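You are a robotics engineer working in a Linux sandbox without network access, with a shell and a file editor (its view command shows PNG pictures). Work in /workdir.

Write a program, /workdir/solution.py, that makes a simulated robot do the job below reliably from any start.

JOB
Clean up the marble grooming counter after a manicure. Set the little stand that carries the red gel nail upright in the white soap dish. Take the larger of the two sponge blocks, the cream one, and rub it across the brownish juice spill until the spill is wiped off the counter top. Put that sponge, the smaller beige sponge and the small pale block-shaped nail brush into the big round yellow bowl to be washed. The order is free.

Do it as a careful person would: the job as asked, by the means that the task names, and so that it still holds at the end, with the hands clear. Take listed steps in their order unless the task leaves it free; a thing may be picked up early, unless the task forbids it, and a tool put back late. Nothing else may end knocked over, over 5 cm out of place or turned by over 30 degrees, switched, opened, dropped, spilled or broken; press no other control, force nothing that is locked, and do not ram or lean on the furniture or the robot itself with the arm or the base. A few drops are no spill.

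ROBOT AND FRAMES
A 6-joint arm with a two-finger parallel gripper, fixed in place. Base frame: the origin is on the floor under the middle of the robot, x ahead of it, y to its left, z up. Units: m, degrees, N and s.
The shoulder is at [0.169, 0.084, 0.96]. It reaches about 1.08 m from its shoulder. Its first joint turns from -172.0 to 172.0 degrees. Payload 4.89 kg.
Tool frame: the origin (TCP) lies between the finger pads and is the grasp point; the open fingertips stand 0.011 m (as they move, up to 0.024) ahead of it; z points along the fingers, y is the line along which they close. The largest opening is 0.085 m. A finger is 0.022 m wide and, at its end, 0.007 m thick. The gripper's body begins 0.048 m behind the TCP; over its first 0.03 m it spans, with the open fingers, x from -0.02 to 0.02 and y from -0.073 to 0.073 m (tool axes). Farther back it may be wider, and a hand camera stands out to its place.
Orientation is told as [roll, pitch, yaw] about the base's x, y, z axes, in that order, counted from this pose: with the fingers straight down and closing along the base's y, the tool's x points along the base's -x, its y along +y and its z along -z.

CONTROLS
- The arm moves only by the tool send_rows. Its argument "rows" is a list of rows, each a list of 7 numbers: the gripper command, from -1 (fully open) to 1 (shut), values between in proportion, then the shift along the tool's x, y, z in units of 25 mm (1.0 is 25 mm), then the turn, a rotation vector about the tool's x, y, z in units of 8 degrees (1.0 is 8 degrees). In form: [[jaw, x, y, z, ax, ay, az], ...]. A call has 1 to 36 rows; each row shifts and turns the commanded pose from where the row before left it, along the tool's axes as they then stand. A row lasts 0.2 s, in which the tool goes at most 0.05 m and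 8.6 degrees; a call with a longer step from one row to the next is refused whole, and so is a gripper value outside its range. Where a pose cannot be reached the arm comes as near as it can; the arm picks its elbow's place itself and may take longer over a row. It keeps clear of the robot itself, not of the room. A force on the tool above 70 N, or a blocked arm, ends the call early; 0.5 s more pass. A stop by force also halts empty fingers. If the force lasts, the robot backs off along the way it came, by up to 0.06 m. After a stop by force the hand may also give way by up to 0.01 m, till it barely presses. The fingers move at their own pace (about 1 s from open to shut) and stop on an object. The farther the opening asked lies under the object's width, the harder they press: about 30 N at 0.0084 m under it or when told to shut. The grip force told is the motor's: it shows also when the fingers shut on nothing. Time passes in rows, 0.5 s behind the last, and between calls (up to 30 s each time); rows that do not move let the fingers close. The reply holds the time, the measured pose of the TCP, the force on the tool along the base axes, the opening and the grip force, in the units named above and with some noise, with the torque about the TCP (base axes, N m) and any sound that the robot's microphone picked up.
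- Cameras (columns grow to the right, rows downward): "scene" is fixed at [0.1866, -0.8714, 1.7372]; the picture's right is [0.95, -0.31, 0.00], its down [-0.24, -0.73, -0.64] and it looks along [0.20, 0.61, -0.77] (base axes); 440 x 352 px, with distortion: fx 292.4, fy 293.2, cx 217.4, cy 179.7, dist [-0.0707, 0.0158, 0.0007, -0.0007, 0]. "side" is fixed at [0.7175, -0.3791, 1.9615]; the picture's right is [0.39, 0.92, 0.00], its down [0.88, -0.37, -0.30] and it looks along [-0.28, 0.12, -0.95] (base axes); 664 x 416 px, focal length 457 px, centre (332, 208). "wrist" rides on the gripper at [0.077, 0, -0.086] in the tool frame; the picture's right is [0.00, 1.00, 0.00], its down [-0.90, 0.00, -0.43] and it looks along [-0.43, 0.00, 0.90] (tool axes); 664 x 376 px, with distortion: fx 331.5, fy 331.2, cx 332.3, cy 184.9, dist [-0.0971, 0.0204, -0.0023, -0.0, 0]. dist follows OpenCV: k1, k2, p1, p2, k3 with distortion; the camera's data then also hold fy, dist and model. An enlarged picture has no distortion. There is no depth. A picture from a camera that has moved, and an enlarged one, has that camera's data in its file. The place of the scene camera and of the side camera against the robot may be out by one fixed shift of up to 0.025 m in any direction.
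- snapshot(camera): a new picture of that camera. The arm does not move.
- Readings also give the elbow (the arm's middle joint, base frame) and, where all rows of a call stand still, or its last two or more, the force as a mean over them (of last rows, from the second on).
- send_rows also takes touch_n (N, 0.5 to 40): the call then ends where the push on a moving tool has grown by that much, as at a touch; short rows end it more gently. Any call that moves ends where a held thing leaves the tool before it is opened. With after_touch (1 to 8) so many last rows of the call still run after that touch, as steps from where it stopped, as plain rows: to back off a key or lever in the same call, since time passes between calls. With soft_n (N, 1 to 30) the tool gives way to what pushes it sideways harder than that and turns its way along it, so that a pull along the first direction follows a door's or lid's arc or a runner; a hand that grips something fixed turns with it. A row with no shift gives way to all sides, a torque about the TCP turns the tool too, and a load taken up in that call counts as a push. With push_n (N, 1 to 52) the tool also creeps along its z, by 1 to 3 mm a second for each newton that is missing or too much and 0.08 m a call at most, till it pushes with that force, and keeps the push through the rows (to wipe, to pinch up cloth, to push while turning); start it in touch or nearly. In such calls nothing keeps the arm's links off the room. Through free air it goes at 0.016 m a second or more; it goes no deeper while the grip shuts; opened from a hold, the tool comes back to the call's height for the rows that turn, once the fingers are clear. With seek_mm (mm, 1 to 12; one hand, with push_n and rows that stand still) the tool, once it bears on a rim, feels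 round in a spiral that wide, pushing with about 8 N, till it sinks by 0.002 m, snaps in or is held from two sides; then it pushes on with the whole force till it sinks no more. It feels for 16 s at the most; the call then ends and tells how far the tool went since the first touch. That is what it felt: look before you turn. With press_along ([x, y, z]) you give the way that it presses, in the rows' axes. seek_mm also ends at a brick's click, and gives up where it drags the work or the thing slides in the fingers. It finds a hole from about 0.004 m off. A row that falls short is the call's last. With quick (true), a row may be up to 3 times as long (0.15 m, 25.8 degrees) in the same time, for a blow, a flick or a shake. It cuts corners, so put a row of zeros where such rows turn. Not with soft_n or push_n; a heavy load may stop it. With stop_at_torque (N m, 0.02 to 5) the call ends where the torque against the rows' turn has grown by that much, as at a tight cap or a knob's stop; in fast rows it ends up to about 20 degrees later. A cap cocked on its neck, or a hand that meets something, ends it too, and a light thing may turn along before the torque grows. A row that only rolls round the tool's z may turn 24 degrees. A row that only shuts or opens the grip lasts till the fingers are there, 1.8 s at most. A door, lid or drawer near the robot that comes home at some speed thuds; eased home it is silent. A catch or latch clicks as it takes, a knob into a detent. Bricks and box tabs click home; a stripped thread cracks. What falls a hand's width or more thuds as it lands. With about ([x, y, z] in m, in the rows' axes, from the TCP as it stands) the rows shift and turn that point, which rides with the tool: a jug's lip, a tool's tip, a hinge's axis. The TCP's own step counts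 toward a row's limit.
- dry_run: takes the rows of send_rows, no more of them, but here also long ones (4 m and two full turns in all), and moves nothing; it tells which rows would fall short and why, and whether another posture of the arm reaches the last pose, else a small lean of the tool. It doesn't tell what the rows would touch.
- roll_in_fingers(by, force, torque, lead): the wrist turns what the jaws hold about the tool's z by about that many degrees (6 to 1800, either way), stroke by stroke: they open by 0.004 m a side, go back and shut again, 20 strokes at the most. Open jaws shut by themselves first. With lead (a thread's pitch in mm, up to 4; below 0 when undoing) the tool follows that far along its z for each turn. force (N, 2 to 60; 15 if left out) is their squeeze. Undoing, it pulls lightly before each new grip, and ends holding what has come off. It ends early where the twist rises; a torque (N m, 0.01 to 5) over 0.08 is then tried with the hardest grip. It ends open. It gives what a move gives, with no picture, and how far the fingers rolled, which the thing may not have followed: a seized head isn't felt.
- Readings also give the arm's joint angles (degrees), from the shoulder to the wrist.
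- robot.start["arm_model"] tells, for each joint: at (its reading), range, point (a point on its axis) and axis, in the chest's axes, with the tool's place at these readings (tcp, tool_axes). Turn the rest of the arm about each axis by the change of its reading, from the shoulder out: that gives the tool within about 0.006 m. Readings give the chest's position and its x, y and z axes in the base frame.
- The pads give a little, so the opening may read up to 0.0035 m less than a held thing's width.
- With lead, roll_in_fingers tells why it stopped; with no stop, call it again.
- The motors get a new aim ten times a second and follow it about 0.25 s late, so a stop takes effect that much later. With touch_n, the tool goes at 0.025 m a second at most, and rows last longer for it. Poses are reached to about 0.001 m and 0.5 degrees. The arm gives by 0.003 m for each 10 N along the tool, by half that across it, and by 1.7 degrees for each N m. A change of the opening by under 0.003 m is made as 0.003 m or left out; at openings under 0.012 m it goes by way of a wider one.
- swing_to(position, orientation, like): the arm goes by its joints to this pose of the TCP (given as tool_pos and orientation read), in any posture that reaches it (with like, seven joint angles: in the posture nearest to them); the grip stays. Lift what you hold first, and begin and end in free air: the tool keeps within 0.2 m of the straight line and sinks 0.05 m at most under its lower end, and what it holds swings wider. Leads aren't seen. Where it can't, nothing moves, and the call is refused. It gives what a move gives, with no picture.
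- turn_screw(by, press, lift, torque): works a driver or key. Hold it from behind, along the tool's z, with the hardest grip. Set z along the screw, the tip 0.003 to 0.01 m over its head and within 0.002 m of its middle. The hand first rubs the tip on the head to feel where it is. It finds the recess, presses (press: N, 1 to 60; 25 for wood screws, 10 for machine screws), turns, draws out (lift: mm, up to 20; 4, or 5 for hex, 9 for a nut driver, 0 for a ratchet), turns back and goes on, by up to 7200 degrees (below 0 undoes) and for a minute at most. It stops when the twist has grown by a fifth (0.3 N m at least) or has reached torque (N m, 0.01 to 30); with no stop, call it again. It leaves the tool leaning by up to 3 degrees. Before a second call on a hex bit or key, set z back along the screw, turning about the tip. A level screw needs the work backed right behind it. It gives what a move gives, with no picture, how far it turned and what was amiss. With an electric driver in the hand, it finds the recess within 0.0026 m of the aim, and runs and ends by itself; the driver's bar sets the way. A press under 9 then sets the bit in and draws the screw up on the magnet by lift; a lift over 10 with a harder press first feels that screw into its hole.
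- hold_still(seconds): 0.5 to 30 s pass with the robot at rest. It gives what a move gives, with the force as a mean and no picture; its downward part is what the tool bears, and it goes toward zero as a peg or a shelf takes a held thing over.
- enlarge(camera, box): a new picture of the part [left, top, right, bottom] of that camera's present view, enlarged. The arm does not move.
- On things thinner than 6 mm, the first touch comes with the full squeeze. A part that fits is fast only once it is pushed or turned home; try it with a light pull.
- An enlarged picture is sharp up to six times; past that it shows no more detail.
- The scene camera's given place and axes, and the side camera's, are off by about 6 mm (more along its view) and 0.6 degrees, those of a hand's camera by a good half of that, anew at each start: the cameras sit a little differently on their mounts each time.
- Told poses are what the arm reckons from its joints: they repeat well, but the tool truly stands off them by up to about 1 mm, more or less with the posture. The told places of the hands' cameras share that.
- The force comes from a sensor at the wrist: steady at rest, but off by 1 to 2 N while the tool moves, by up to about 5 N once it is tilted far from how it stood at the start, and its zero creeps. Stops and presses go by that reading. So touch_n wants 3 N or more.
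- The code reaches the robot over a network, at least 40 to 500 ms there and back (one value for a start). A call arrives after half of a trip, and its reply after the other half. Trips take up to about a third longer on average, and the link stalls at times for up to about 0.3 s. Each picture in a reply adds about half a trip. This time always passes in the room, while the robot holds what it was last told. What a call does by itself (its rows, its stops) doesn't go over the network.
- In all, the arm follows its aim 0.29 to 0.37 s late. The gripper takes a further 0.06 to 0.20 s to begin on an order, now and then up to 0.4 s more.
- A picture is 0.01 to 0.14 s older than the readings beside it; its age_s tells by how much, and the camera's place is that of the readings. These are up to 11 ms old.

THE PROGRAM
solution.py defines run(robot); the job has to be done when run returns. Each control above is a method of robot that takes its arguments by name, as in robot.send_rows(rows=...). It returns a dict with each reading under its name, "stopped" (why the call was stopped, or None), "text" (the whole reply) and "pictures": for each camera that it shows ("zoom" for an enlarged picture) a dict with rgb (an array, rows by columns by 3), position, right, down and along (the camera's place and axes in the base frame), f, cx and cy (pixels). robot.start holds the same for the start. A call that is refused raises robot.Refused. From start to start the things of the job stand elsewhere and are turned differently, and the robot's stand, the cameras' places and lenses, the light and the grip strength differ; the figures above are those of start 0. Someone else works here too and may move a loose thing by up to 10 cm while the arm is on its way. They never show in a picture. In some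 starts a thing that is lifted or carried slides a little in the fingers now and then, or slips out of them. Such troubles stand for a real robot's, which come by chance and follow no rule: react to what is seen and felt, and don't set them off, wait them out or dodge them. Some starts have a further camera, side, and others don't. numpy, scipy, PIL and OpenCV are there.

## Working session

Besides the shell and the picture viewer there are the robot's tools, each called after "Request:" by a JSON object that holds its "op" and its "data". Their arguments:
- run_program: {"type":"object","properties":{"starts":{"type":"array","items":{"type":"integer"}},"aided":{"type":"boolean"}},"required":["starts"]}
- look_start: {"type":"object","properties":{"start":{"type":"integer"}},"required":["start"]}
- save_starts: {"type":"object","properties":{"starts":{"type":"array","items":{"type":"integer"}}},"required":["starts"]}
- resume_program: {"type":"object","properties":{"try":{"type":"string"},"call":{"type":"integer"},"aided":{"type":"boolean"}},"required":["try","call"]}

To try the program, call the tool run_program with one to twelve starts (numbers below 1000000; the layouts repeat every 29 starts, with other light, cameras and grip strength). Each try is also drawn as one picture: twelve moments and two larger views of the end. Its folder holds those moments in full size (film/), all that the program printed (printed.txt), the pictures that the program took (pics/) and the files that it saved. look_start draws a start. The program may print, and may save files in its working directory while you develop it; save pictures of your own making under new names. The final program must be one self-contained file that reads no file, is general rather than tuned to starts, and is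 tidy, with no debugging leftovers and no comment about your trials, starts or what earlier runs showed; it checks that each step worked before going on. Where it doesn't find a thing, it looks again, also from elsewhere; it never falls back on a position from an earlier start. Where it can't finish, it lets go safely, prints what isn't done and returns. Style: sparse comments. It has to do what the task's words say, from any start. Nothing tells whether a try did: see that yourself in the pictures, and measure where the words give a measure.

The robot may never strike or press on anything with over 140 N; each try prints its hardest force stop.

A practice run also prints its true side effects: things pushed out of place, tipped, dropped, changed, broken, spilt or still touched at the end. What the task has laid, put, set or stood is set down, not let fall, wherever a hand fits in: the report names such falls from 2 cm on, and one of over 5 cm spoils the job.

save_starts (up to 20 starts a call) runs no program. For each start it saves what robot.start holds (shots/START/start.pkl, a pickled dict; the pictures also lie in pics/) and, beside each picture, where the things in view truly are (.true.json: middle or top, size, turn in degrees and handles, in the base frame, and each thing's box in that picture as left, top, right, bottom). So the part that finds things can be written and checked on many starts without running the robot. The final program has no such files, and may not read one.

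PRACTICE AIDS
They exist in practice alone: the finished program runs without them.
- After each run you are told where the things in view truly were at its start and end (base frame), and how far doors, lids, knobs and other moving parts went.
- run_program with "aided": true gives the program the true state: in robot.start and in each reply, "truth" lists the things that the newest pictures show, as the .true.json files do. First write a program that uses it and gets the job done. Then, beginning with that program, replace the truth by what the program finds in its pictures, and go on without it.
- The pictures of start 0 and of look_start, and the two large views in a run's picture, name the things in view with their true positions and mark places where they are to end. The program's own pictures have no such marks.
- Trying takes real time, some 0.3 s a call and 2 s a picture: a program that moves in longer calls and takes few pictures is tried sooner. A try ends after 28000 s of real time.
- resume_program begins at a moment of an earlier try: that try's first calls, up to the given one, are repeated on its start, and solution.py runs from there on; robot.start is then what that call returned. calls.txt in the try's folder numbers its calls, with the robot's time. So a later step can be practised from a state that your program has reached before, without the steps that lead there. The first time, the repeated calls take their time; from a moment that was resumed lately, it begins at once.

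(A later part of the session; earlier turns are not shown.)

View /workdir/dev/m1.png

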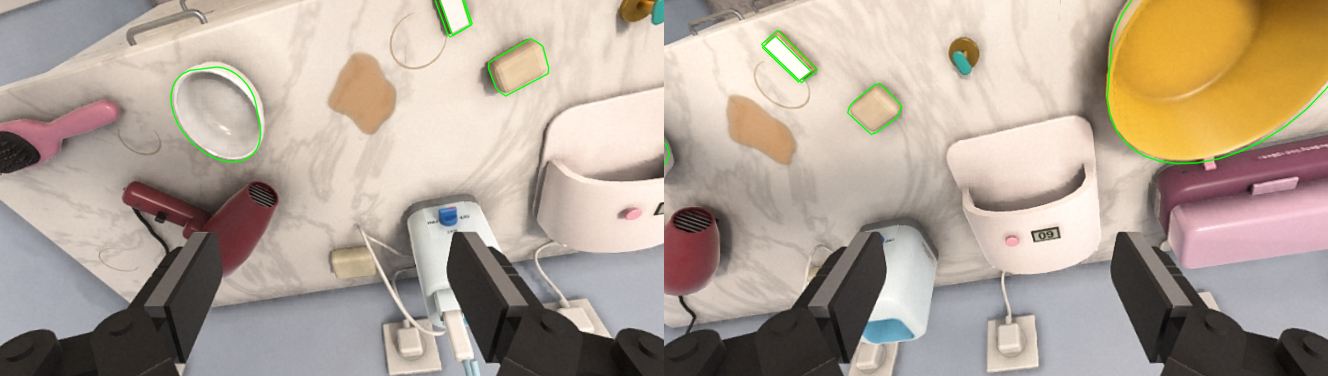

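```bash
cd /workdir && ls && wc -l src/*.py && cat src/00_head.py src/10_view.py
```

```text
dev
pics
runs
shots
solution.py
src
start0
   62 src/00_head.py
  168 src/10_view.py
  229 src/20_find.py
  241 src/30_world.py
   77 src/40_arm.py
  165 src/45_eyes.py
  137 src/48_plan.py
  171 src/50_job.py
 1250 total
import itertools

import cv2
import numpy as np
from scipy import ndimage, optimize
from scipy.sparse.csgraph import dijkstra
from scipy.spatial import ConvexHull
from scipy.spatial.transform import Rotation

COUNTER_HEIGHT = 0.84
COUNTER_DEPTH = 0.52
FULL_OPENING = 0.085
FINGERS_DOWN = np.diag([-1.0, 1.0, -1.0])
UP = np.array([0.0, 0.0, 1.0])
HAND_CAMERA = np.array([0.077, 0.0, -0.086])
SHOULDER = np.array([0.06, 0.0, 0.96])


def about_z(degrees):
    return Rotation.from_euler('z', degrees, degrees=True).as_matrix()


def unit(v):
    return v / np.maximum(np.linalg.norm(v, axis=-1, keepdims=True), 1e-9)


def direction(degrees):
    return np.stack([np.cos(np.radians(degrees)), np.sin(np.radians(degrees))], -1)


def bearing(v):
    return np.degrees(np.arctan2(v[..., 1], v[..., 0]))


def wrap(degrees):
    return (degrees + 180) % 360 - 180


def combinations(*values):
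    return np.array(list(itertools.product(*values)), float)


def fingertip(opening):
    """How far the fingertips stand ahead of the TCP."""
    return np.sqrt(0.0571 ** 2 - (opening / 2 - 0.0063) ** 2) - 0.0329


def hand_balls(opening):
    """Balls (x, y, z, radius) in the tool frame that cover the gripper and its camera."""
    y, z = 500 * opening, 1000 * fingertip(opening)
    knuckle = np.array([y + 24, z - 49])
    crank = np.array([np.interp(y, [0, 21, 42.5], v) for v in ([53, 60, 62], [-63, -73, -90])])
    finger = [(x, y + 3.5, z - d, 3.8) for x in (-7.5, 0, 7.5) for d in (3.8, 11, 19, 27, 34)]
    finger += [(0, y + 7, z - d, 7) for d in (13, 23, 33)]
    finger += [(x, y + 13, z - 45, 8) for x in (-6, 6)]
    finger += [(x, *q, 8) for x in (-6, 6) for q in np.linspace(knuckle, crank, 5)]
    finger += [(x, *q, 8) for x in (-11, 11) for q in np.linspace((y + 6, z - 43), (13, -80), 4)]
    finger += [(0, 9, -67, 20), (0, 22, -86, 20), (-49, 5, -91, 10), (-49, 5, -110, 10)]
    balls = finger + [(x, -y, z, r) for x, y, z, r in finger]
    balls += [(*(27 * direction(a)), -112, 12) for a in range(0, 360, 30)]
    balls += [(0, 0, d, 40) for d in (-138, -165, -195)] + [(84, 0, -99, 21), (55, 0, -115, 10)]
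    return np.array(balls) / 1000
class Frame:
    """The counter's frame: x along the front edge, y from it toward the robot, z up from the top."""

    def __init__(self):
        self.axes = np.eye(3)
        self.origin = COUNTER_HEIGHT * UP
        self.mount = np.zeros(6)
        self.marble = np.zeros(2)

    def point(self, p):
        return (np.asarray(p, float) - self.origin) @ self.axes

    def move(self, degrees, shift):
        self.axes = self.axes @ about_z(degrees)
        self.origin = self.origin + self.axes @ shift


class Grid:
    def __init__(self, low, high, step):
        self.low, self.step = np.array(low[:2], float), step
        self.size = tuple(int(n) for n in np.ceil((np.array(high[:2]) - self.low) / step))
        self.cells = np.dstack(np.meshgrid(*(np.arange(n, dtype=np.float32) for n in self.size)))

    def point(self, cell):
        return self.low + np.asarray(cell, float) * self.step


def outline(canvas, pixels, value):
    cv2.fillConvexPoly(canvas, cv2.convexHull(np.round(pixels * 16).astype(np.int32)), value, shift=4)


class View:
    """An undistorted picture of the hand camera, with the fingers and their load masked out."""

    def __init__(self, picture, frame, hand):
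        self.frame, self.colours = frame, {}
        self.told_place = np.array(picture['position'], float)
        self.told_axes = np.column_stack([picture[k] for k in ('right', 'down', 'along')])
        self.K = np.array([[picture['f'], 0, picture['cx']],
                           [0, picture.get('fy', picture['f']), picture['cy']], [0, 0, 1.0]])
        self.rgb = cv2.undistort(np.ascontiguousarray(picture['rgb']), self.K,
                                 np.array(picture.get('dist', np.zeros(5)), float))
        self.valid = np.zeros(self.rgb.shape[:2], np.uint8)
        self.valid[2:-2, 2:-2] = 1
        depth = self.depth(hand[:, :3])
        for ball, d in zip(hand[depth > 0.035], depth[depth > 0.035]):
            cv2.circle(self.valid, self.project(ball[:3]).astype(int).tolist(),
                       int((ball[3] + 0.005) / d * self.K[0, 0]), 0, -1)
        if (hand[:, 3] == 0).any():
            self.blot(self.valid, hand[hand[:, 3] == 0, :3])

    def camera(self, mount=None):
        mount = self.frame.mount if mount is None else mount
        place = self.frame.point(self.told_place + self.told_axes @ mount[:3])
        return place, self.frame.axes.T @ self.told_axes @ Rotation.from_rotvec(mount[3:]).as_matrix()

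    def depth(self, points):
        place, axes = self.camera()
        return (np.asarray(points, float) - place) @ axes[:, 2]

    def project(self, points):
        place, axes = self.camera()
        q = (np.asarray(points, float) - place) @ axes @ self.K.T
        return q[..., :2] / np.maximum(q[..., 2:], 1e-3)

    def blot(self, mask, points):
        if self.depth(points).min() > 0.02:
            outline(mask, self.project(points), 0)

    def on_plane(self, pixels, z=0.0, mount=None):
        place, axes = self.camera(mount)
        pixels = np.asarray(pixels, float)
        rays = np.concatenate([pixels, np.ones_like(pixels[..., :1])], -1) @ np.linalg.inv(self.K).T @ axes.T
        return place + rays * (z - place[2]) / np.minimum(rays[..., 2:], -1e-3)

    def flatten(self, image, grid, z=0.0):
        """The image as it falls on a level plane, seen from above."""
        place, axes = self.camera()
        H = self.K @ axes.T @ np.array([[grid.step, 0, grid.low[0] - place[0]],
                                        [0, grid.step, grid.low[1] - place[1]], [0, 0, z - place[2]]])
        flat = cv2.warpPerspective(image, H, grid.size, flags=cv2.INTER_LINEAR | cv2.WARP_INVERSE_MAP)
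        flat[grid.cells @ H[2, :2] + H[2, 2] < 0.05] = 0
        return flat

    def seen(self, grid, z=0.0, border=1):
        return cv2.erode(self.flatten(self.valid, grid, z), np.ones((2 * border + 1,) * 2, np.uint8)) > 0

    def logs(self, blur=0.8):
        return np.log(cv2.GaussianBlur(self.rgb.astype(np.float32), (0, 0), blur) + 8)


def slopes(image):
    return np.dstack([cv2.Sobel(image, cv2.CV_32F, *axis) / 8 for axis in ((1, 0), (0, 1))])


def align_frame(views, frame, angles):
    """Lay the frame on the pair of lines made by the blue wall and the counter's front edge."""
    grid = Grid((-1.4, -1.4), (1.4, 1.4), 0.004)
    places, to_blue, to_bright = [], [], []
    for view in views:
        flat, seen = view.flatten(view.logs(1.2), grid), view.seen(grid, border=2)
        seen &= np.linalg.norm(grid.point(grid.cells) - view.camera()[0][:2], axis=-1) < 1.2
        places.append(grid.point(grid.cells[seen]))
        for store, image, full in ((to_blue, flat[..., 2] - flat[..., 0], 0.03), (to_bright, flat.mean(-1), 0.03)):
            slope = slopes(image)[seen]
            store.append(slope / np.maximum(np.linalg.norm(slope, axis=-1, keepdims=True), full))
    places, to_blue, to_bright = (np.concatenate(a) for a in (places, to_blue, to_bright))
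    depth, best = round(COUNTER_DEPTH / grid.step), (0, 0, 0)
    for angle in angles:
        normal = direction(angle + 90)
        rows = np.round((places @ normal + 2) / grid.step).astype(int)
        wall, edge = (ndimage.gaussian_filter1d(np.bincount(rows, -slope @ normal, 1001), 1.0)
                      for slope in (to_blue, to_bright))
        score = np.maximum(wall[:-depth], 0) * (ndimage.maximum_filter1d(abs(edge), 5)[depth:] + 0.5 * wall[:-depth].clip(0))
        best = max(best, (score.max(), angle, (score.argmax() + depth) * grid.step - 2))
    frame.move(best[1], [0, best[2], 0])
    return best[0]


def calibrate(views, frame, height_error=0.005):
    """Find the camera's mounting error and the top's height from marble patterns seen in several views."""
    grid = Grid((-0.55, -0.5), (0.9, -0.01), 0.0015)
    half, slack = 14, 9
    flats = []
    for view in views:
        flat = view.flatten(view.logs().mean(-1), grid)
        seen = view.seen(grid, border=half + 4)
        seen &= np.linalg.norm(grid.point(grid.cells) - view.camera()[0][:2], axis=-1) < 0.45
        flats.append((np.clip(flat - cv2.GaussianBlur(flat, (0, 0), 4), -0.08, 0.08), seen))
    pairs = []
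    for a, b in itertools.combinations(range(len(views)), 2):
        both = (flats[a][1] & flats[b][1])
        found = []
        for row in range(half + slack, grid.size[1] - half - slack, half):
            for col in range(half + slack, grid.size[0] - half - slack, half):
                if not both[row, col]:
                    continue
                patch = flats[a][0][row - half:row + half + 1, col - half:col + half + 1]
                area = flats[b][0][row - half - slack:row + half + slack + 1, col - half - slack:col + half + slack + 1]
                fit = cv2.matchTemplate(area, patch, cv2.TM_CCOEFF_NORMED)
                _, peak, _, (x, y) = cv2.minMaxLoc(fit)
                if peak < 0.6 or min(x, y) == 0 or max(x, y) == 2 * slack:
                    continue
                near = fit[y - 1:y + 2, x - 1:x + 2]
                slope = np.array([near[1, 2] - near[1, 0], near[2, 1] - near[0, 1]]) / 2
                mixed = (near[0, 2] + near[2, 0] - near[0, 0] - near[2, 2]) / 4
                bend = np.array([[2 * peak - near[1, 0] - near[1, 2], mixed], [mixed, 2 * peak - near[0, 1] - near[2, 1]]])
                if np.linalg.eigvalsh(bend)[0] > 0.04:
                    found.append([(col, row), np.array([col + x, row + y]) - slack + np.linalg.solve(bend, slope)])
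        if found:
            points = np.pad(grid.point(found), ((0, 0), (0, 0), (0, 1)))
            pairs.append((views[a], views[a].project(points[:, 0]), views[b], views[b].project(points[:, 1])))
    if sum(len(pair[1]) for pair in pairs) < 30:
        return False
    spread = np.array([0.004] * 3 + [0.007] * 3 + [height_error])

    def misfit(x):
        mount, z = (x * spread)[:6], (x * spread)[6]
        gaps = np.concatenate([a.on_plane(p, z, mount) - b.on_plane(q, z, mount) for a, p, b, q in pairs])[:, :2]
        size = np.linalg.norm(gaps, axis=1, keepdims=True) + 1e-9
        return np.concatenate([(gaps / size * np.sqrt(np.log1p((size / tolerance) ** 2))).ravel(), x])

    x = np.append(frame.mount, 0) / spread
    for tolerance in (0.003, 0.0015, 0.0007):
        x = optimize.least_squares(misfit, x).x
    frame.mount = (x * spread)[:6]
    frame.move(0, (x * spread)[6] * UP)
    return True
```

```bash
cd /workdir && cat src/20_find.py
```

```text
# Ranges of warmth, log(red / blue), and of greenness, both counted from the marble's tint.
COLOURS = {
    'beige': (0.07, 0.31, 0.005, 0.10),
    'brown': (0.26, 0.90, -0.05, 0.13),
    'wood': (0.08, 0.90, -0.07, 0.18),
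    'yellow': (0.25, 3.0, 0.065, 1.0),
    'red': (0.62, 3.0, -2.0, -0.30),
    'teal': (-3.0, -0.35, 0.22, 2.0),
    'blue': (-3.0, -0.55, -0.15, 0.22),
    'pink': (-0.12, 0.38, -0.6, -0.08),
    'pale': (-0.3, 0.7, -0.1, 0.085),
    'marble': (-0.22, 0.2, -0.06, 0.06),
}


def tint_of(view):
    logs = view.logs(0.7)
    return np.dstack([logs[..., 0] - logs[..., 2], logs[..., 1] - (logs[..., 0] + logs[..., 2]) / 2])


def marble_tint(views):
    grid, samples = Grid((-0.6, -0.45), (0.8, -0.02), 0.005), []
    for view in views:
        top = view.flatten(view.rgb, grid).max(-1)
        tint = view.flatten(tint_of(view), grid)[view.seen(grid) & (top > 80) & (top < 240)]
        samples.append(tint[(abs(tint[:, 0]) < 0.35) & (abs(tint[:, 1]) < 0.08)])
    return np.median(np.concatenate(samples), 0)


def colour_of(view, colour):
    """Per pixel, how well it fits the named colour, from 0 to 1."""
    if colour not in view.colours:
        tint, fit = (tint_of(view) - view.frame.marble).astype(np.float32), 1.0
        if colour == 'wood':  # only a narrow rim of it shows, so it is counted from its surroundings
            around = cv2.morphologyEx(cv2.GaussianBlur(tint[..., 0], (0, 0), 1.5), cv2.MORPH_OPEN, np.ones((19, 19)))
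            tint[..., 0] -= np.maximum(around, 0)
        for values, low, high, soft in ((tint[..., 0], *COLOURS[colour][:2], 0.06),
                                        (tint[..., 1], *COLOURS[colour][2:], 0.03)):
            fit = np.minimum(fit, np.minimum(values - low, high - values) / soft + 0.5)
        view.colours[colour] = np.maximum(fit, 0).astype(np.float32)
    return view.colours[colour]


def disc(radius, *heights, at=(0, 0)):
    return np.array([(*(radius * d + at), z) for z in heights for d in direction(np.arange(0, 360, 12))])


def block(size, foot=0.0, bevel=0.0, at=(0, 0)):
    half = np.array(size) / 2
    signs = combinations(*[(-1, 1)] * 3)
    corners = [signs * (half - bevel * (1 - axis)) for axis in (*np.eye(3), np.full(3, 0.58))]
    return np.concatenate(corners) + (*at, foot + half[2])


class Shape:
    """Convex coloured parts, listed from hindmost to foremost; the last coloured one is searched for."""

    def __init__(self, parts, period=180, tipped=(0, 0)):
        self.tipped = tipped
        turn = Rotation.from_euler('xy', tipped, degrees=True).as_matrix()
        points = np.concatenate([p for _, p in parts]) @ turn.T
        self.offset = -UP * points[:, 2].min() if any(tipped) else np.zeros(3)
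        self.turn = turn
        self.parts = [(colour, p @ turn.T + self.offset) for colour, p in parts]
        self.points = points + self.offset
        self.colours = list(dict.fromkeys(colour for colour, _ in parts if colour))
        self.key, key_points = [part for part in self.parts if part[0]][-1]
        self.level = key_points[:, 2].mean()
        self.radius = np.linalg.norm(self.points[:, :2], axis=1).max()
        self.period = period


class Found:
    def __init__(self, shape, place, yaw, score):
        self.shape, self.place, self.yaw, self.score = shape, np.array(place, float), yaw, score

    def world(self, points):
        return np.asarray(points, float) @ about_z(self.yaw).T + self.place

    @property
    def points(self):
        return self.world(self.shape.points)

    @property
    def middle(self):
        return self.world((self.shape.points.min(0) + self.shape.points.max(0)) / 2)


def sponge_shapes(length, width, height):
    sizes = ((length, width, height), (length, height, width), (width, height, length))
    return [Shape([('beige', block(size, bevel=0.007))]) for size in sizes]


def stand_parts(colour):
    nail = np.concatenate([disc(0.0066, 0.028, 0.032, at=(x, 0)) for x in (-0.0064, 0.0064)])
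    return [('yellow', disc(0.017, 0, 0.005)), ('yellow', disc(0.0045, 0.005, 0.028)), (colour, nail)]


def brush_shapes():
    back, bristles = block((0.05, 0.024, 0.007), 0, 0.001), (None, block((0.044, 0.018, 0.006), 0.007))
    return [Shape([('wood', back), bristles]), Shape([bristles, ('brown', back)], tipped=(180, 0)),
            Shape([bristles, ('brown', back)], 360, tipped=(90, 0))]


def stand_shapes():
    parts = stand_parts('red')
    crosswise = [(colour, points @ about_z(90).T) for colour, points in parts]
    return [Shape(parts), Shape(crosswise, 360, tipped=(0, 110)), Shape(parts, 360, tipped=(0, 98))]


def pale_top(shape):
    """In the bowl the sides of a thing glow yellow, and only its top keeps its colour."""
    top = shape.points[shape.points[:, 2] > shape.points[:, 2].max() - 0.005]
    return Shape([(None, shape.points), ('pale', top)], shape.period)


SHAPES = {
    'bowl': [Shape([('yellow', np.concatenate([disc(0.074, 0), disc(0.1, 0.089)]))], 0)],
    'flosser': [Shape([('blue', block((0.024, 0.02, 0.024), 0.038, 0.006))], 0)],
    'lamp': [Shape([('pink', disc(0.0095, 0.089, 0.095))], 0)],
    'heater': [Shape([('pink', block((0.24, 0.11, 0.06), 0, 0.015)),
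                      ('pink', block((0.225, 0.088, 0.068), 0.06, 0.015, at=(0, -0.01)))], 0)],
    'teal stand': [Shape(stand_parts('teal'))],
    'stand': stand_shapes(),
    'brush': brush_shapes(),
    'small sponge': sponge_shapes(0.051, 0.041, 0.028),
    'large sponge': sponge_shapes(0.076, 0.061, 0.03),
}


def evidence(view, colour, others):
    """Per pixel +1 for the colour, -1 against it, and 0 where the hand or another thing is in the way."""
    known = view.valid.astype(np.float32)
    for points in others:
        view.blot(known, points)
    return np.dstack([(2 * colour_of(view, colour) - 1) * known, known])


def match(looks, shape, centre, reach, step, yaws):
    """Best place and yaw near centre, by comparing the shape's drawing with each view."""
    rim = max(2, round(max(0.004, 0.2 * shape.radius) / step))
    slack, level = int(np.ceil(reach / step)), centre[2] + shape.level
    total, weight = np.zeros((2, len(yaws), 2 * slack + 1, 2 * slack + 1), np.float32)
    for view, maps in looks:
        eye = view.camera()[0] - centre
        parts = [[points @ about_z(yaw).T for _, points in shape.parts] for yaw in yaws]
        parts = [[(eye + (p - eye) * (shape.level - eye[2]) / (p[:, 2:] - eye[2]))[:, :2] / step for p in drawing]
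                 for drawing in parts]
        half = int(max(abs(p).max() for drawing in parts for p in drawing)) + rim + 1
        if half * step > 2 * shape.radius + 0.05:
            continue
        grid = Grid(centre - (half + slack) * step, centre + (half + slack + 0.5) * step, step)
        flats = {colour: cv2.split(view.flatten(maps[colour], grid, level)) for colour in shape.colours}
        for i, drawing in enumerate(parts):
            labels = np.zeros((2 * half + 1,) * 2, np.uint8)
            for (colour, _), pixels in zip(shape.parts, drawing):
                outline(labels, pixels + half, shape.colours.index(colour) + 1 if colour else 99)
            for label, colour in enumerate(shape.colours, 1):
                inside = labels == label
                near = cv2.dilate(inside.view(np.uint8), cv2.getStructuringElement(cv2.MORPH_ELLIPSE, (2 * rim + 1,) * 2))
                outside = ((near > 0) | (labels == 99)) & ~inside
                pattern = (inside / max(inside.sum(), 1) - outside / max(outside.sum(), 1)).astype(np.float32)
                share = (2 if colour == shape.key else 1) / (len(shape.colours) + 1) / 2
                total[i] += share * cv2.matchTemplate(flats[colour][0], pattern, cv2.TM_CCORR)
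                weight[i] += share * cv2.matchTemplate(flats[colour][1], abs(pattern), cv2.TM_CCORR)
    score = total / np.maximum(weight, 0.75)
    i, row, col = np.unravel_index(score.argmax(), score.shape)
    return Found(shape, centre + np.array([col - slack, row - slack, 0]) * step, yaws[i], float(score.max()))


def find(views, shapes, low, high, sees, others, z=0.0):
    """Best fit of any of the shapes between the corners low and high; the first shape is the likeliest."""
    colours = {colour for shape in shapes for colour in shape.colours}
    looks = [(view, {colour: evidence(view, colour, others(colour)) for colour in colours}) for view in views]
    best = Found(shapes[0], np.zeros(3), 0, -1)
    for shape in shapes:
        reach, step = max(0.03, 0.7 * shape.radius), max(0.0015, shape.radius / 20)
        tiles = Grid(np.array(low[:2]) - shape.radius / 2, np.array(high[:2]) + shape.radius / 2, reach / 12)
        shown = sum(view.flatten(maps[shape.key][..., 0], tiles, z + shape.level) > 0.2 for view, maps in looks)
        cells = np.argwhere(shown >= (2 if len(views) > 3 else 1))[:, ::-1]
        fits = []
        for tile, count in zip(*np.unique(cells // 24, axis=0, return_counts=True)):
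            spot = np.append(tiles.point(cells[(cells // 24 == tile).all(1)].mean(0)), z + shape.level)
            chosen = [look for look in looks if count >= 3 and sees(look[0], spot)]
            if chosen:
                centre = np.append(tiles.point(tile * 24 + 12), z)
                fits.append(match(chosen, shape, centre, 1.3 * reach, step, np.arange(0, shape.period or 1, 15)))
        for fit in sorted(fits, key=lambda fit: -fit.score)[:3]:
            chosen = [look for look in looks if sees(look[0], fit.place + shape.level * UP)]
            for step, turn in ((max(0.001, shape.radius / 40), 4.0), (max(0.0005, shape.radius / 100), 1.0)):
                yaws = fit.yaw + turn * np.arange(-3, 4) if shape.period else [0.0]
                fit = match(chosen, shape, fit.place, 8 * step, step, yaws)
            fit.score -= 0.08 * (shape is not shapes[0])
            best = max(best, fit, key=lambda fit: fit.score)
    return best


DISH = Shape([('marble', np.concatenate([disc(1, 0) * (0.042, 0.033, 0), disc(1, 0.047) * (0.058, 0.045, 1)]))])


def find_dish(views, low, high):
    """The white dish hardly differs from the marble, so it is found by the oval edge of its rim."""
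    def fit(low, high, step, yaws):
        half = int(0.06 / step) + 3
        grid = Grid(np.array(low[:2]) - half * step, np.array(high[:2]) + half * step, step)
        edges, known = np.zeros(grid.size[::-1], complex), 0.0
        for view in views:
            seen = view.seen(grid, 0.047, 2) & (np.linalg.norm(grid.point(grid.cells) - view.camera()[0][:2], axis=-1) < 0.45)
            slope = slopes(view.flatten(view.logs(0.7 + 200 * step).mean(-1), grid, 0.047)) @ (1, 1j) / step
            white = view.flatten(colour_of(view, 'marble'), grid, 0.047)
            edges += seen * white * slope ** 2 / (abs(slope) ** 2 + 8 ** 2)
            known = known + seen.astype(np.float32)
        best = Found(DISH, np.zeros(3), 0, -1)
        y, x = np.mgrid[-half:half + 1, -half:half + 1] * step
        for yaw in yaws:
            local = (x + 1j * y) * np.exp(-1j * np.radians(yaw))
            normal = local.real / 0.0578 ** 2 + 1j * local.imag / 0.045 ** 2 + 1e-9
            gap = (np.hypot(local.real / 0.0578, local.imag / 0.045) - 1) * 0.05
            band = np.exp(-(gap / step) ** 2)
            pattern = band * (normal / abs(normal) * np.exp(1j * np.radians(yaw))) ** 2 / band.sum()
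            total, more, weight = (cv2.matchTemplate(a.astype(np.float32), b.astype(np.float32), cv2.TM_CCORR) for a, b in (
                (edges.real, pattern.real), (edges.imag, pattern.imag), (known, abs(pattern))))
            _, score, _, cell = cv2.minMaxLoc((total + more) / np.maximum(weight, min(len(views), 2) * 0.8))
            if score > best.score:
                best = Found(DISH, np.append(grid.point(np.array(cell) + half), 0), yaw, score)
        return best

    rough = fit(low, high, 0.002, np.arange(0, 180, 12))
    return fit(rough.place - 0.005, rough.place + 0.005, 0.001, rough.yaw + np.arange(-9, 10, 3))
```

```bash
cd /workdir && cat src/30_world.py
```

```text
class Solid:
    """A convex body, which may have a convex hollow."""

    def __init__(self, points, hollow=None):
        self.points, self.low, self.high = points, points.min(0), points.max(0)
        self.faces, self.hollow = (None if p is None else np.unique(ConvexHull(p).equations.round(5), axis=0)
                                   for p in (points, hollow))

    def gap(self, points):
        gap = (points @ self.faces[:, :3].T + self.faces[:, 3]).max(-1)
        if self.hollow is None:
            return gap
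        return np.maximum(gap, -(points @ self.hollow[:, :3].T + self.hollow[:, 3]).max(-1))


def box(low, high, bevel=0.0):
    low, high = np.array(low, float), np.array(high, float)
    return block(high - low, low[2], bevel, at=(low + high)[:2] / 2)


def tube(radius, *points):
    return np.concatenate([block([2 * radius] * 3, -radius, radius / 2) + point for point in points])


# The bodies that belong to each mark or thing, in its own frame.
BODIES = {
    'flosser': [box((-0.056, -0.13, -0.02), (0.056, -0.009, 0.18), 0.012), box((-0.014, -0.01, 0.036), (0.014, 0.016, 0.064)),
                box((-0.048, -0.048, 0.11), (-0.012, -0.006, 0.28)), tube(0.007, (-0.03, -0.02, 0.275), (-0.03, 0.033, 0.25)),
                tube(0.006, (-0.058, -0.089, 0.04), (-0.09, -0.089, 0.026), (-0.115, -0.077, 0), (-0.13, -0.055, 0)),
                tube(0.006, (-0.13, -0.055, 0), (-0.128, -0.032, 0), (-0.123, -0.02, 0.048), (-0.107, -0.021, 0.11)),
                tube(0.006, (-0.107, -0.021, 0.11), (-0.073, -0.032, 0.184), (-0.045, -0.032, 0.2)),
                box((-0.125, -0.22, 0.07), (-0.075, -0.175, 0.16)), box((-0.9, -0.3, 0), (-0.6, 0.5, 1)),
                box((-0.9, -0.3, 0.41), (-0.255, -0.085, 1))],
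    'lamp': [box((-0.07, -0.096, -0.02), (0.13, 0.046, 0.09), 0.01), box((-0.06, 0.03, 0), (0.12, 0.116, 0.009)),
             disc(0.012, 0.085, 0.097)],
    'heater': [box((-0.121, -0.056, -0.02), (0.121, 0.056, 0.062), 0.01), box((-0.115, -0.056, 0.05), (0.115, 0.042, 0.13), 0.01),
               box((-0.069, 0.05, 0.012), (-0.049, 0.078, 0.034)), box((0.14, -0.2, 0), (0.5, 0.11, 1))],
}
HOLLOWS = {
    'bowl': np.concatenate([disc(0.067, 0.004), disc(0.1265, 0.2)]),
    'dish': np.concatenate([disc(1, 0.005) * (0.037, 0.027, 1), disc(1, 0.12) * (0.083, 0.066, 1)]),
}
WALL = [Solid(box((-1.5, -1, z), (1.5, y, 1.5)))
        for y, z in ((-COUNTER_DEPTH, 0), (-0.508, 0.08), (-0.48, 0.24))]
UNSURVEYED = [Solid(box(low, high)) for low, high in (
    ((-1.5, -1, 0), (1.5, 0, 0.27)), ((-1.5, -1, 0), (1.5, -0.24, 1.5)), ((-1.5, -1, 0), (-0.43, 0.5, 1.5)))]


def bodies_of(name, thing):
    if name in BODIES:
        return [Solid(thing.world(points)) for points in BODIES[name]]
    if name in HOLLOWS:
        return [Solid(thing.points, thing.world(HOLLOWS[name]))]
    if 'stand' in name:
        return [Solid(thing.world(points)) for _, points in thing.shape.parts]
    return [Solid(thing.points)]


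def tool_axes(poses):
    """A pose is x, y, z, yaw, pitch and roll in the counter's frame."""
    return Rotation.from_euler('ZYX', np.asarray(poses)[..., 3:], degrees=True).as_matrix() @ FINGERS_DOWN


def carried(poses, balls):
    """The balls of the tool frame at each pose."""
    places = balls[:, :3] @ tool_axes(poses).swapaxes(-1, -2) + poses[..., None, :3]
    return np.concatenate([places, np.broadcast_to(balls[:, 3:], (*places.shape[:-1], 1))], -1)


def shifted(poses, by):
    return poses + np.concatenate([by, 0 * by], -1)


def backed(poses, distance):
    return shifted(poses, -distance * tool_axes(poses)[..., 2])


def between(way, step, turn):
    poses = [way[0]]
    for a, b in zip(way, way[1:]):
        count = max(np.linalg.norm((b - a)[:3]) / step, abs(b - a)[3:].sum() / turn, 1)
        poses.extend(np.linspace(a, b, int(np.ceil(count)) + 1)[1:])
    return np.array(poses)


def posture(frame, poses):
    """Whether the arm reaches each pose in its elbow-up posture, and balls that cover its wrist and forearm."""
    axes = frame.axes @ tool_axes(poses)
    along = axes[..., 2]
    wrist = frame.origin + poses[:, :3] @ frame.axes.T - 0.242 * along - SHOULDER
    out = np.linalg.norm(wrist[:, :2], axis=1)
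    first = bearing(wrist) - np.degrees(np.arcsin(0.134 / np.maximum(out, 0.135)))
    ahead, aside = (np.pad(direction(first + turn), ((0, 0), (0, 1))) for turn in (0, 90))
    fifth = unit(np.cross(aside, along))
    fourth = wrist + 0.1 * fifth - 0.127 * aside
    span = np.linalg.norm(fourth, axis=1)
    bend = np.degrees(np.arccos(np.clip((span ** 2 - 0.425 ** 2 - 0.392 ** 2) / (2 * 0.425 * 0.392), -1, 1)))
    lift = np.arctan2(fourth[:, 2], (fourth * ahead).sum(1))
    lift += np.arccos(np.clip((span ** 2 + 0.425 ** 2 - 0.392 ** 2) / (2 * 0.425 * span), -1, 1))
    elbow = 0.425 * (np.cos(lift)[:, None] * ahead + np.sin(lift)[:, None] * UP)
    level = first - poses[:, 3] - bearing(frame.axes[:, 0])
    last = np.degrees(np.arctan2((np.cross(fifth, axes[..., 0]) * along).sum(1), (fifth * axes[..., 0]).sum(1)))
    last = level + wrap(last - level)
    reached = (out > 0.22) & (bend > 14) & (bend < 148) & (abs(last) < 165) & (abs(first) < 165)
    places = [wrist + d * along for d in (0.01, -0.015)] + [wrist + d * fifth for d in (0.05, 0.1)]
    places += [fourth + d * aside for d in (0.14, 0.065)] + [fourth + d * (elbow - fourth) for d in (0, 0.15, 0.3, 0.5)]
    places = frame.point(np.stack(places, 1) + SHOULDER)
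    return reached, np.concatenate([places, np.full((*places.shape[:2], 1), 0.046)], -1)


class World:
    """What has been found on the counter, and the room that it leaves."""

    def __init__(self, frame):
        self.frame, self.things = frame, {}
        self.bodies = {'wall': WALL, 'unsurveyed': UNSURVEYED}

    def put(self, name, thing):
        self.things[name], self.bodies[name] = thing, bodies_of(name, thing)

    def solids(self, but=()):
        return [solid for name, solids in self.bodies.items() if name not in but for solid in solids]

    def gaps(self, balls, but=(), enough=0.03):
        """The least gap of each row of balls to the bodies, not counting the counter itself."""
        places, radii = balls[..., :3].reshape(-1, 3), balls[..., 3].ravel()
        gaps = np.full(len(places), enough)
        low, high = (places + sign * (radii[:, None] + enough) for sign in (-1, 1))
        least, most = low.min(0, initial=9), high.max(0, initial=-9)
        for solid in self.solids(but):
            if (most > solid.low).all() and (least < solid.high).all():
                near = np.flatnonzero(((high > solid.low) & (low < solid.high)).all(1))
                gaps[near] = np.minimum(gaps[near], solid.gap(places[near]) - radii[near])
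        return gaps.reshape(balls.shape[:-1]).min(-1)

    def room(self, poses, hand, but=(), top=True):
        """The clearance of hand and arm at each pose; -1 where the pose is out of reach."""
        reached, arm = posture(self.frame, poses)
        room = np.full(len(poses), -1.0)
        if reached.any():
            balls = np.concatenate([carried(poses[reached], hand), arm[reached]], 1)
            above = balls[..., 2] - balls[..., 3] + (0 if top else 0.03 * (balls[..., 3] < 0.0075))
            room[reached] = np.minimum(self.gaps(balls, but), above.min(1))
        return room

    def in_sight(self, eyes, points, but=()):
        eyes, points = np.broadcast_arrays(eyes, points)
        line = points[..., None, :] + np.linspace(0, 0.85, 36)[:, None] ** 1.5 * (eyes - points)[..., None, :]
        return self.gaps(np.concatenate([line, 0 * line[..., :1]], -1), (*but, 'unsurveyed'), 0.001) > 0

    def uncovered(self, view):
        mask = view.valid.copy()
        for solid in self.solids():
            if solid.high[2] < 0.3:
                view.blot(mask, solid.points)
        return mask

    def ground(self, place, but):
        """The height of the low support, if any, that lies at this place."""
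        column = np.array([(*place[:2], z, 0) for z in np.arange(0.0005, 0.013, 0.001)])
        return 0.001 * np.argmax(self.gaps(column[:, None], but) > 0)

    def route(self, start, goal, hand, keep_low=False):
        """Ways from start to goal through a lattice of free poses, the cheapest first."""
        ends = np.array([start, goal])
        spots = [*ends[:, :2], ends[:, :2].mean(0)] + [(x, y) for x in ends[:, 0] for y in (-0.07, -0.16)]
        turns = np.unique([*ends[:, 3:], *(ends[:, 3:] * (1, 0, 0))], axis=0)
        heights = {0.07, 0.1, 0.13, 0.17, 0.22, 0.28, 0.34, *ends[:, 2]}
        nodes = np.array([(*spot, z, *turn) for spot in spots for z in heights for turn in turns])
        chance = np.random.default_rng(0)
        strays = start + chance.beta(0.3, 0.3, (300, 1)) * (goal - start) + chance.normal(0, (0.06, 0.06, 0.04, 15, 8, 8), (300, 6))
        nodes = np.concatenate([ends, backed(ends, 0.04), nodes, strays])
        margin = 0.018
        need = np.minimum(self.room(nodes, hand) - 0.003, margin)
        nodes, need = (a[(need >= margin) | (np.arange(len(need)) < 4)] for a in (nodes, need))
        steps = nodes[:, None] - nodes
        cost = np.linalg.norm(steps[..., :3], axis=-1) + 0.001 * abs(steps[..., 3:]).sum(-1)
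        cost = 0.03 + cost * (1 + 6 * keep_low * (nodes[:, None, 2] + nodes[:, 2]))
        cost[need < min(need[0], 0)] = cost[:, need < min(need[0], 0)] = np.inf
        free = set()
        for _ in range(300):
            lengths, before = dijkstra(cost, indices=0, return_predecessors=True)
            if np.isinf(lengths[1]):
                return
            path = [1]
            while path[0]:
                path.insert(0, before[path[0]])
            for a, b in zip(path, path[1:]):
                if (a, b) not in free:
                    poses = between(nodes[[a, b]], 0.015, 6)
                    from_ends = [np.linalg.norm(poses[:, :3] - nodes[i, :3], axis=1) for i in (a, b)]
                    wanted = np.minimum(margin, np.minimum(need[a] + 0.05 * from_ends[0], need[b] + 0.05 * from_ends[1]))
                    if (self.room(poses, hand) < wanted)[1:].any():
                        cost[a, b] = np.inf
                        break
                    free.add((a, b))
            else:
                yield nodes[path]
                cost[path[:-1], path[1:]] += 0.3


def find_clutter(views, world, low, high):
    """Bodies for all other coloured things: the space that looks coloured from every side."""
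    grid, levels = Grid(low, high, 0.01), np.arange(0.005, 0.125, 0.01)
    coloured, bare = np.zeros((2, len(levels), *grid.size[::-1]))
    for view in views:
        warm, green = np.moveaxis(tint_of(view) - world.frame.marble, -1, 0)
        vivid = ((green < -0.08) | (warm < -0.3) | (green > 0.08 + 0.5 * warm.clip(0))).astype(np.uint8)
        vivid = cv2.morphologyEx(cv2.morphologyEx(vivid, cv2.MORPH_OPEN, np.ones((3, 3))), cv2.MORPH_CLOSE, np.ones((9, 9)))
        known = world.uncovered(view) * (view.rgb.max(-1) > 35)
        pixels = np.dstack(np.meshgrid(*(np.arange(n) for n in known.shape[::-1])))
        known[view.on_plane(pixels)[..., 1] < 0.01 - COUNTER_DEPTH] = 0
        maps = np.dstack([vivid * known, (1 - cv2.dilate(vivid, np.ones((5, 5)))) * known])
        for i, z in enumerate(levels):
            flat = view.flatten(maps, grid, z)
            coloured[i] += flat[..., 0]
            bare[i] += flat[..., 1]
    filled = (coloured >= 2) & (bare <= 0.2 * coloured - 0.3)
    labels = ndimage.label(filled)[0]
    cells = np.argwhere(filled & np.isin(labels, labels[:4]))
    groups = np.column_stack([labels[tuple(cells.T)], cells[:, 1:] // 4])
    solids = []
    for group in np.unique(groups, axis=0):
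        part = cells[(groups == group).all(1)]
        if len(part) > 3:
            points = np.column_stack([grid.point(part[:, :0:-1]), levels[part[:, 0]]])
            points = np.concatenate([points, points * (1, 1, 0)])
            solids.append(Solid((points[:, None] + 0.005 * combinations(*[(-1, 1)] * 3)).reshape(-1, 3)))
    return solids


def find_stain(views, world, grid, warmth):
    """The cells of the top that look at least that much warmer than the marble, and those that were seen."""
    stained, seen = np.zeros((2, *grid.size[::-1]))
    for view in views:
        warm, green = np.moveaxis(tint_of(view) - world.frame.marble, -1, 0)
        known = cv2.erode(world.uncovered(view), np.ones((7, 7))) * (view.rgb.min(-1) < 245)
        near = np.linalg.norm(grid.point(grid.cells) - view.camera()[0][:2], axis=-1) < 0.45
        stained += near * view.flatten(known * ((warm > warmth) & (abs(green - 0.03) < 0.07)), grid)
        seen += near * view.flatten(known, grid)
    return ndimage.binary_opening(stained > 0.55 * seen, np.ones((3, 3))), seen > 0
```

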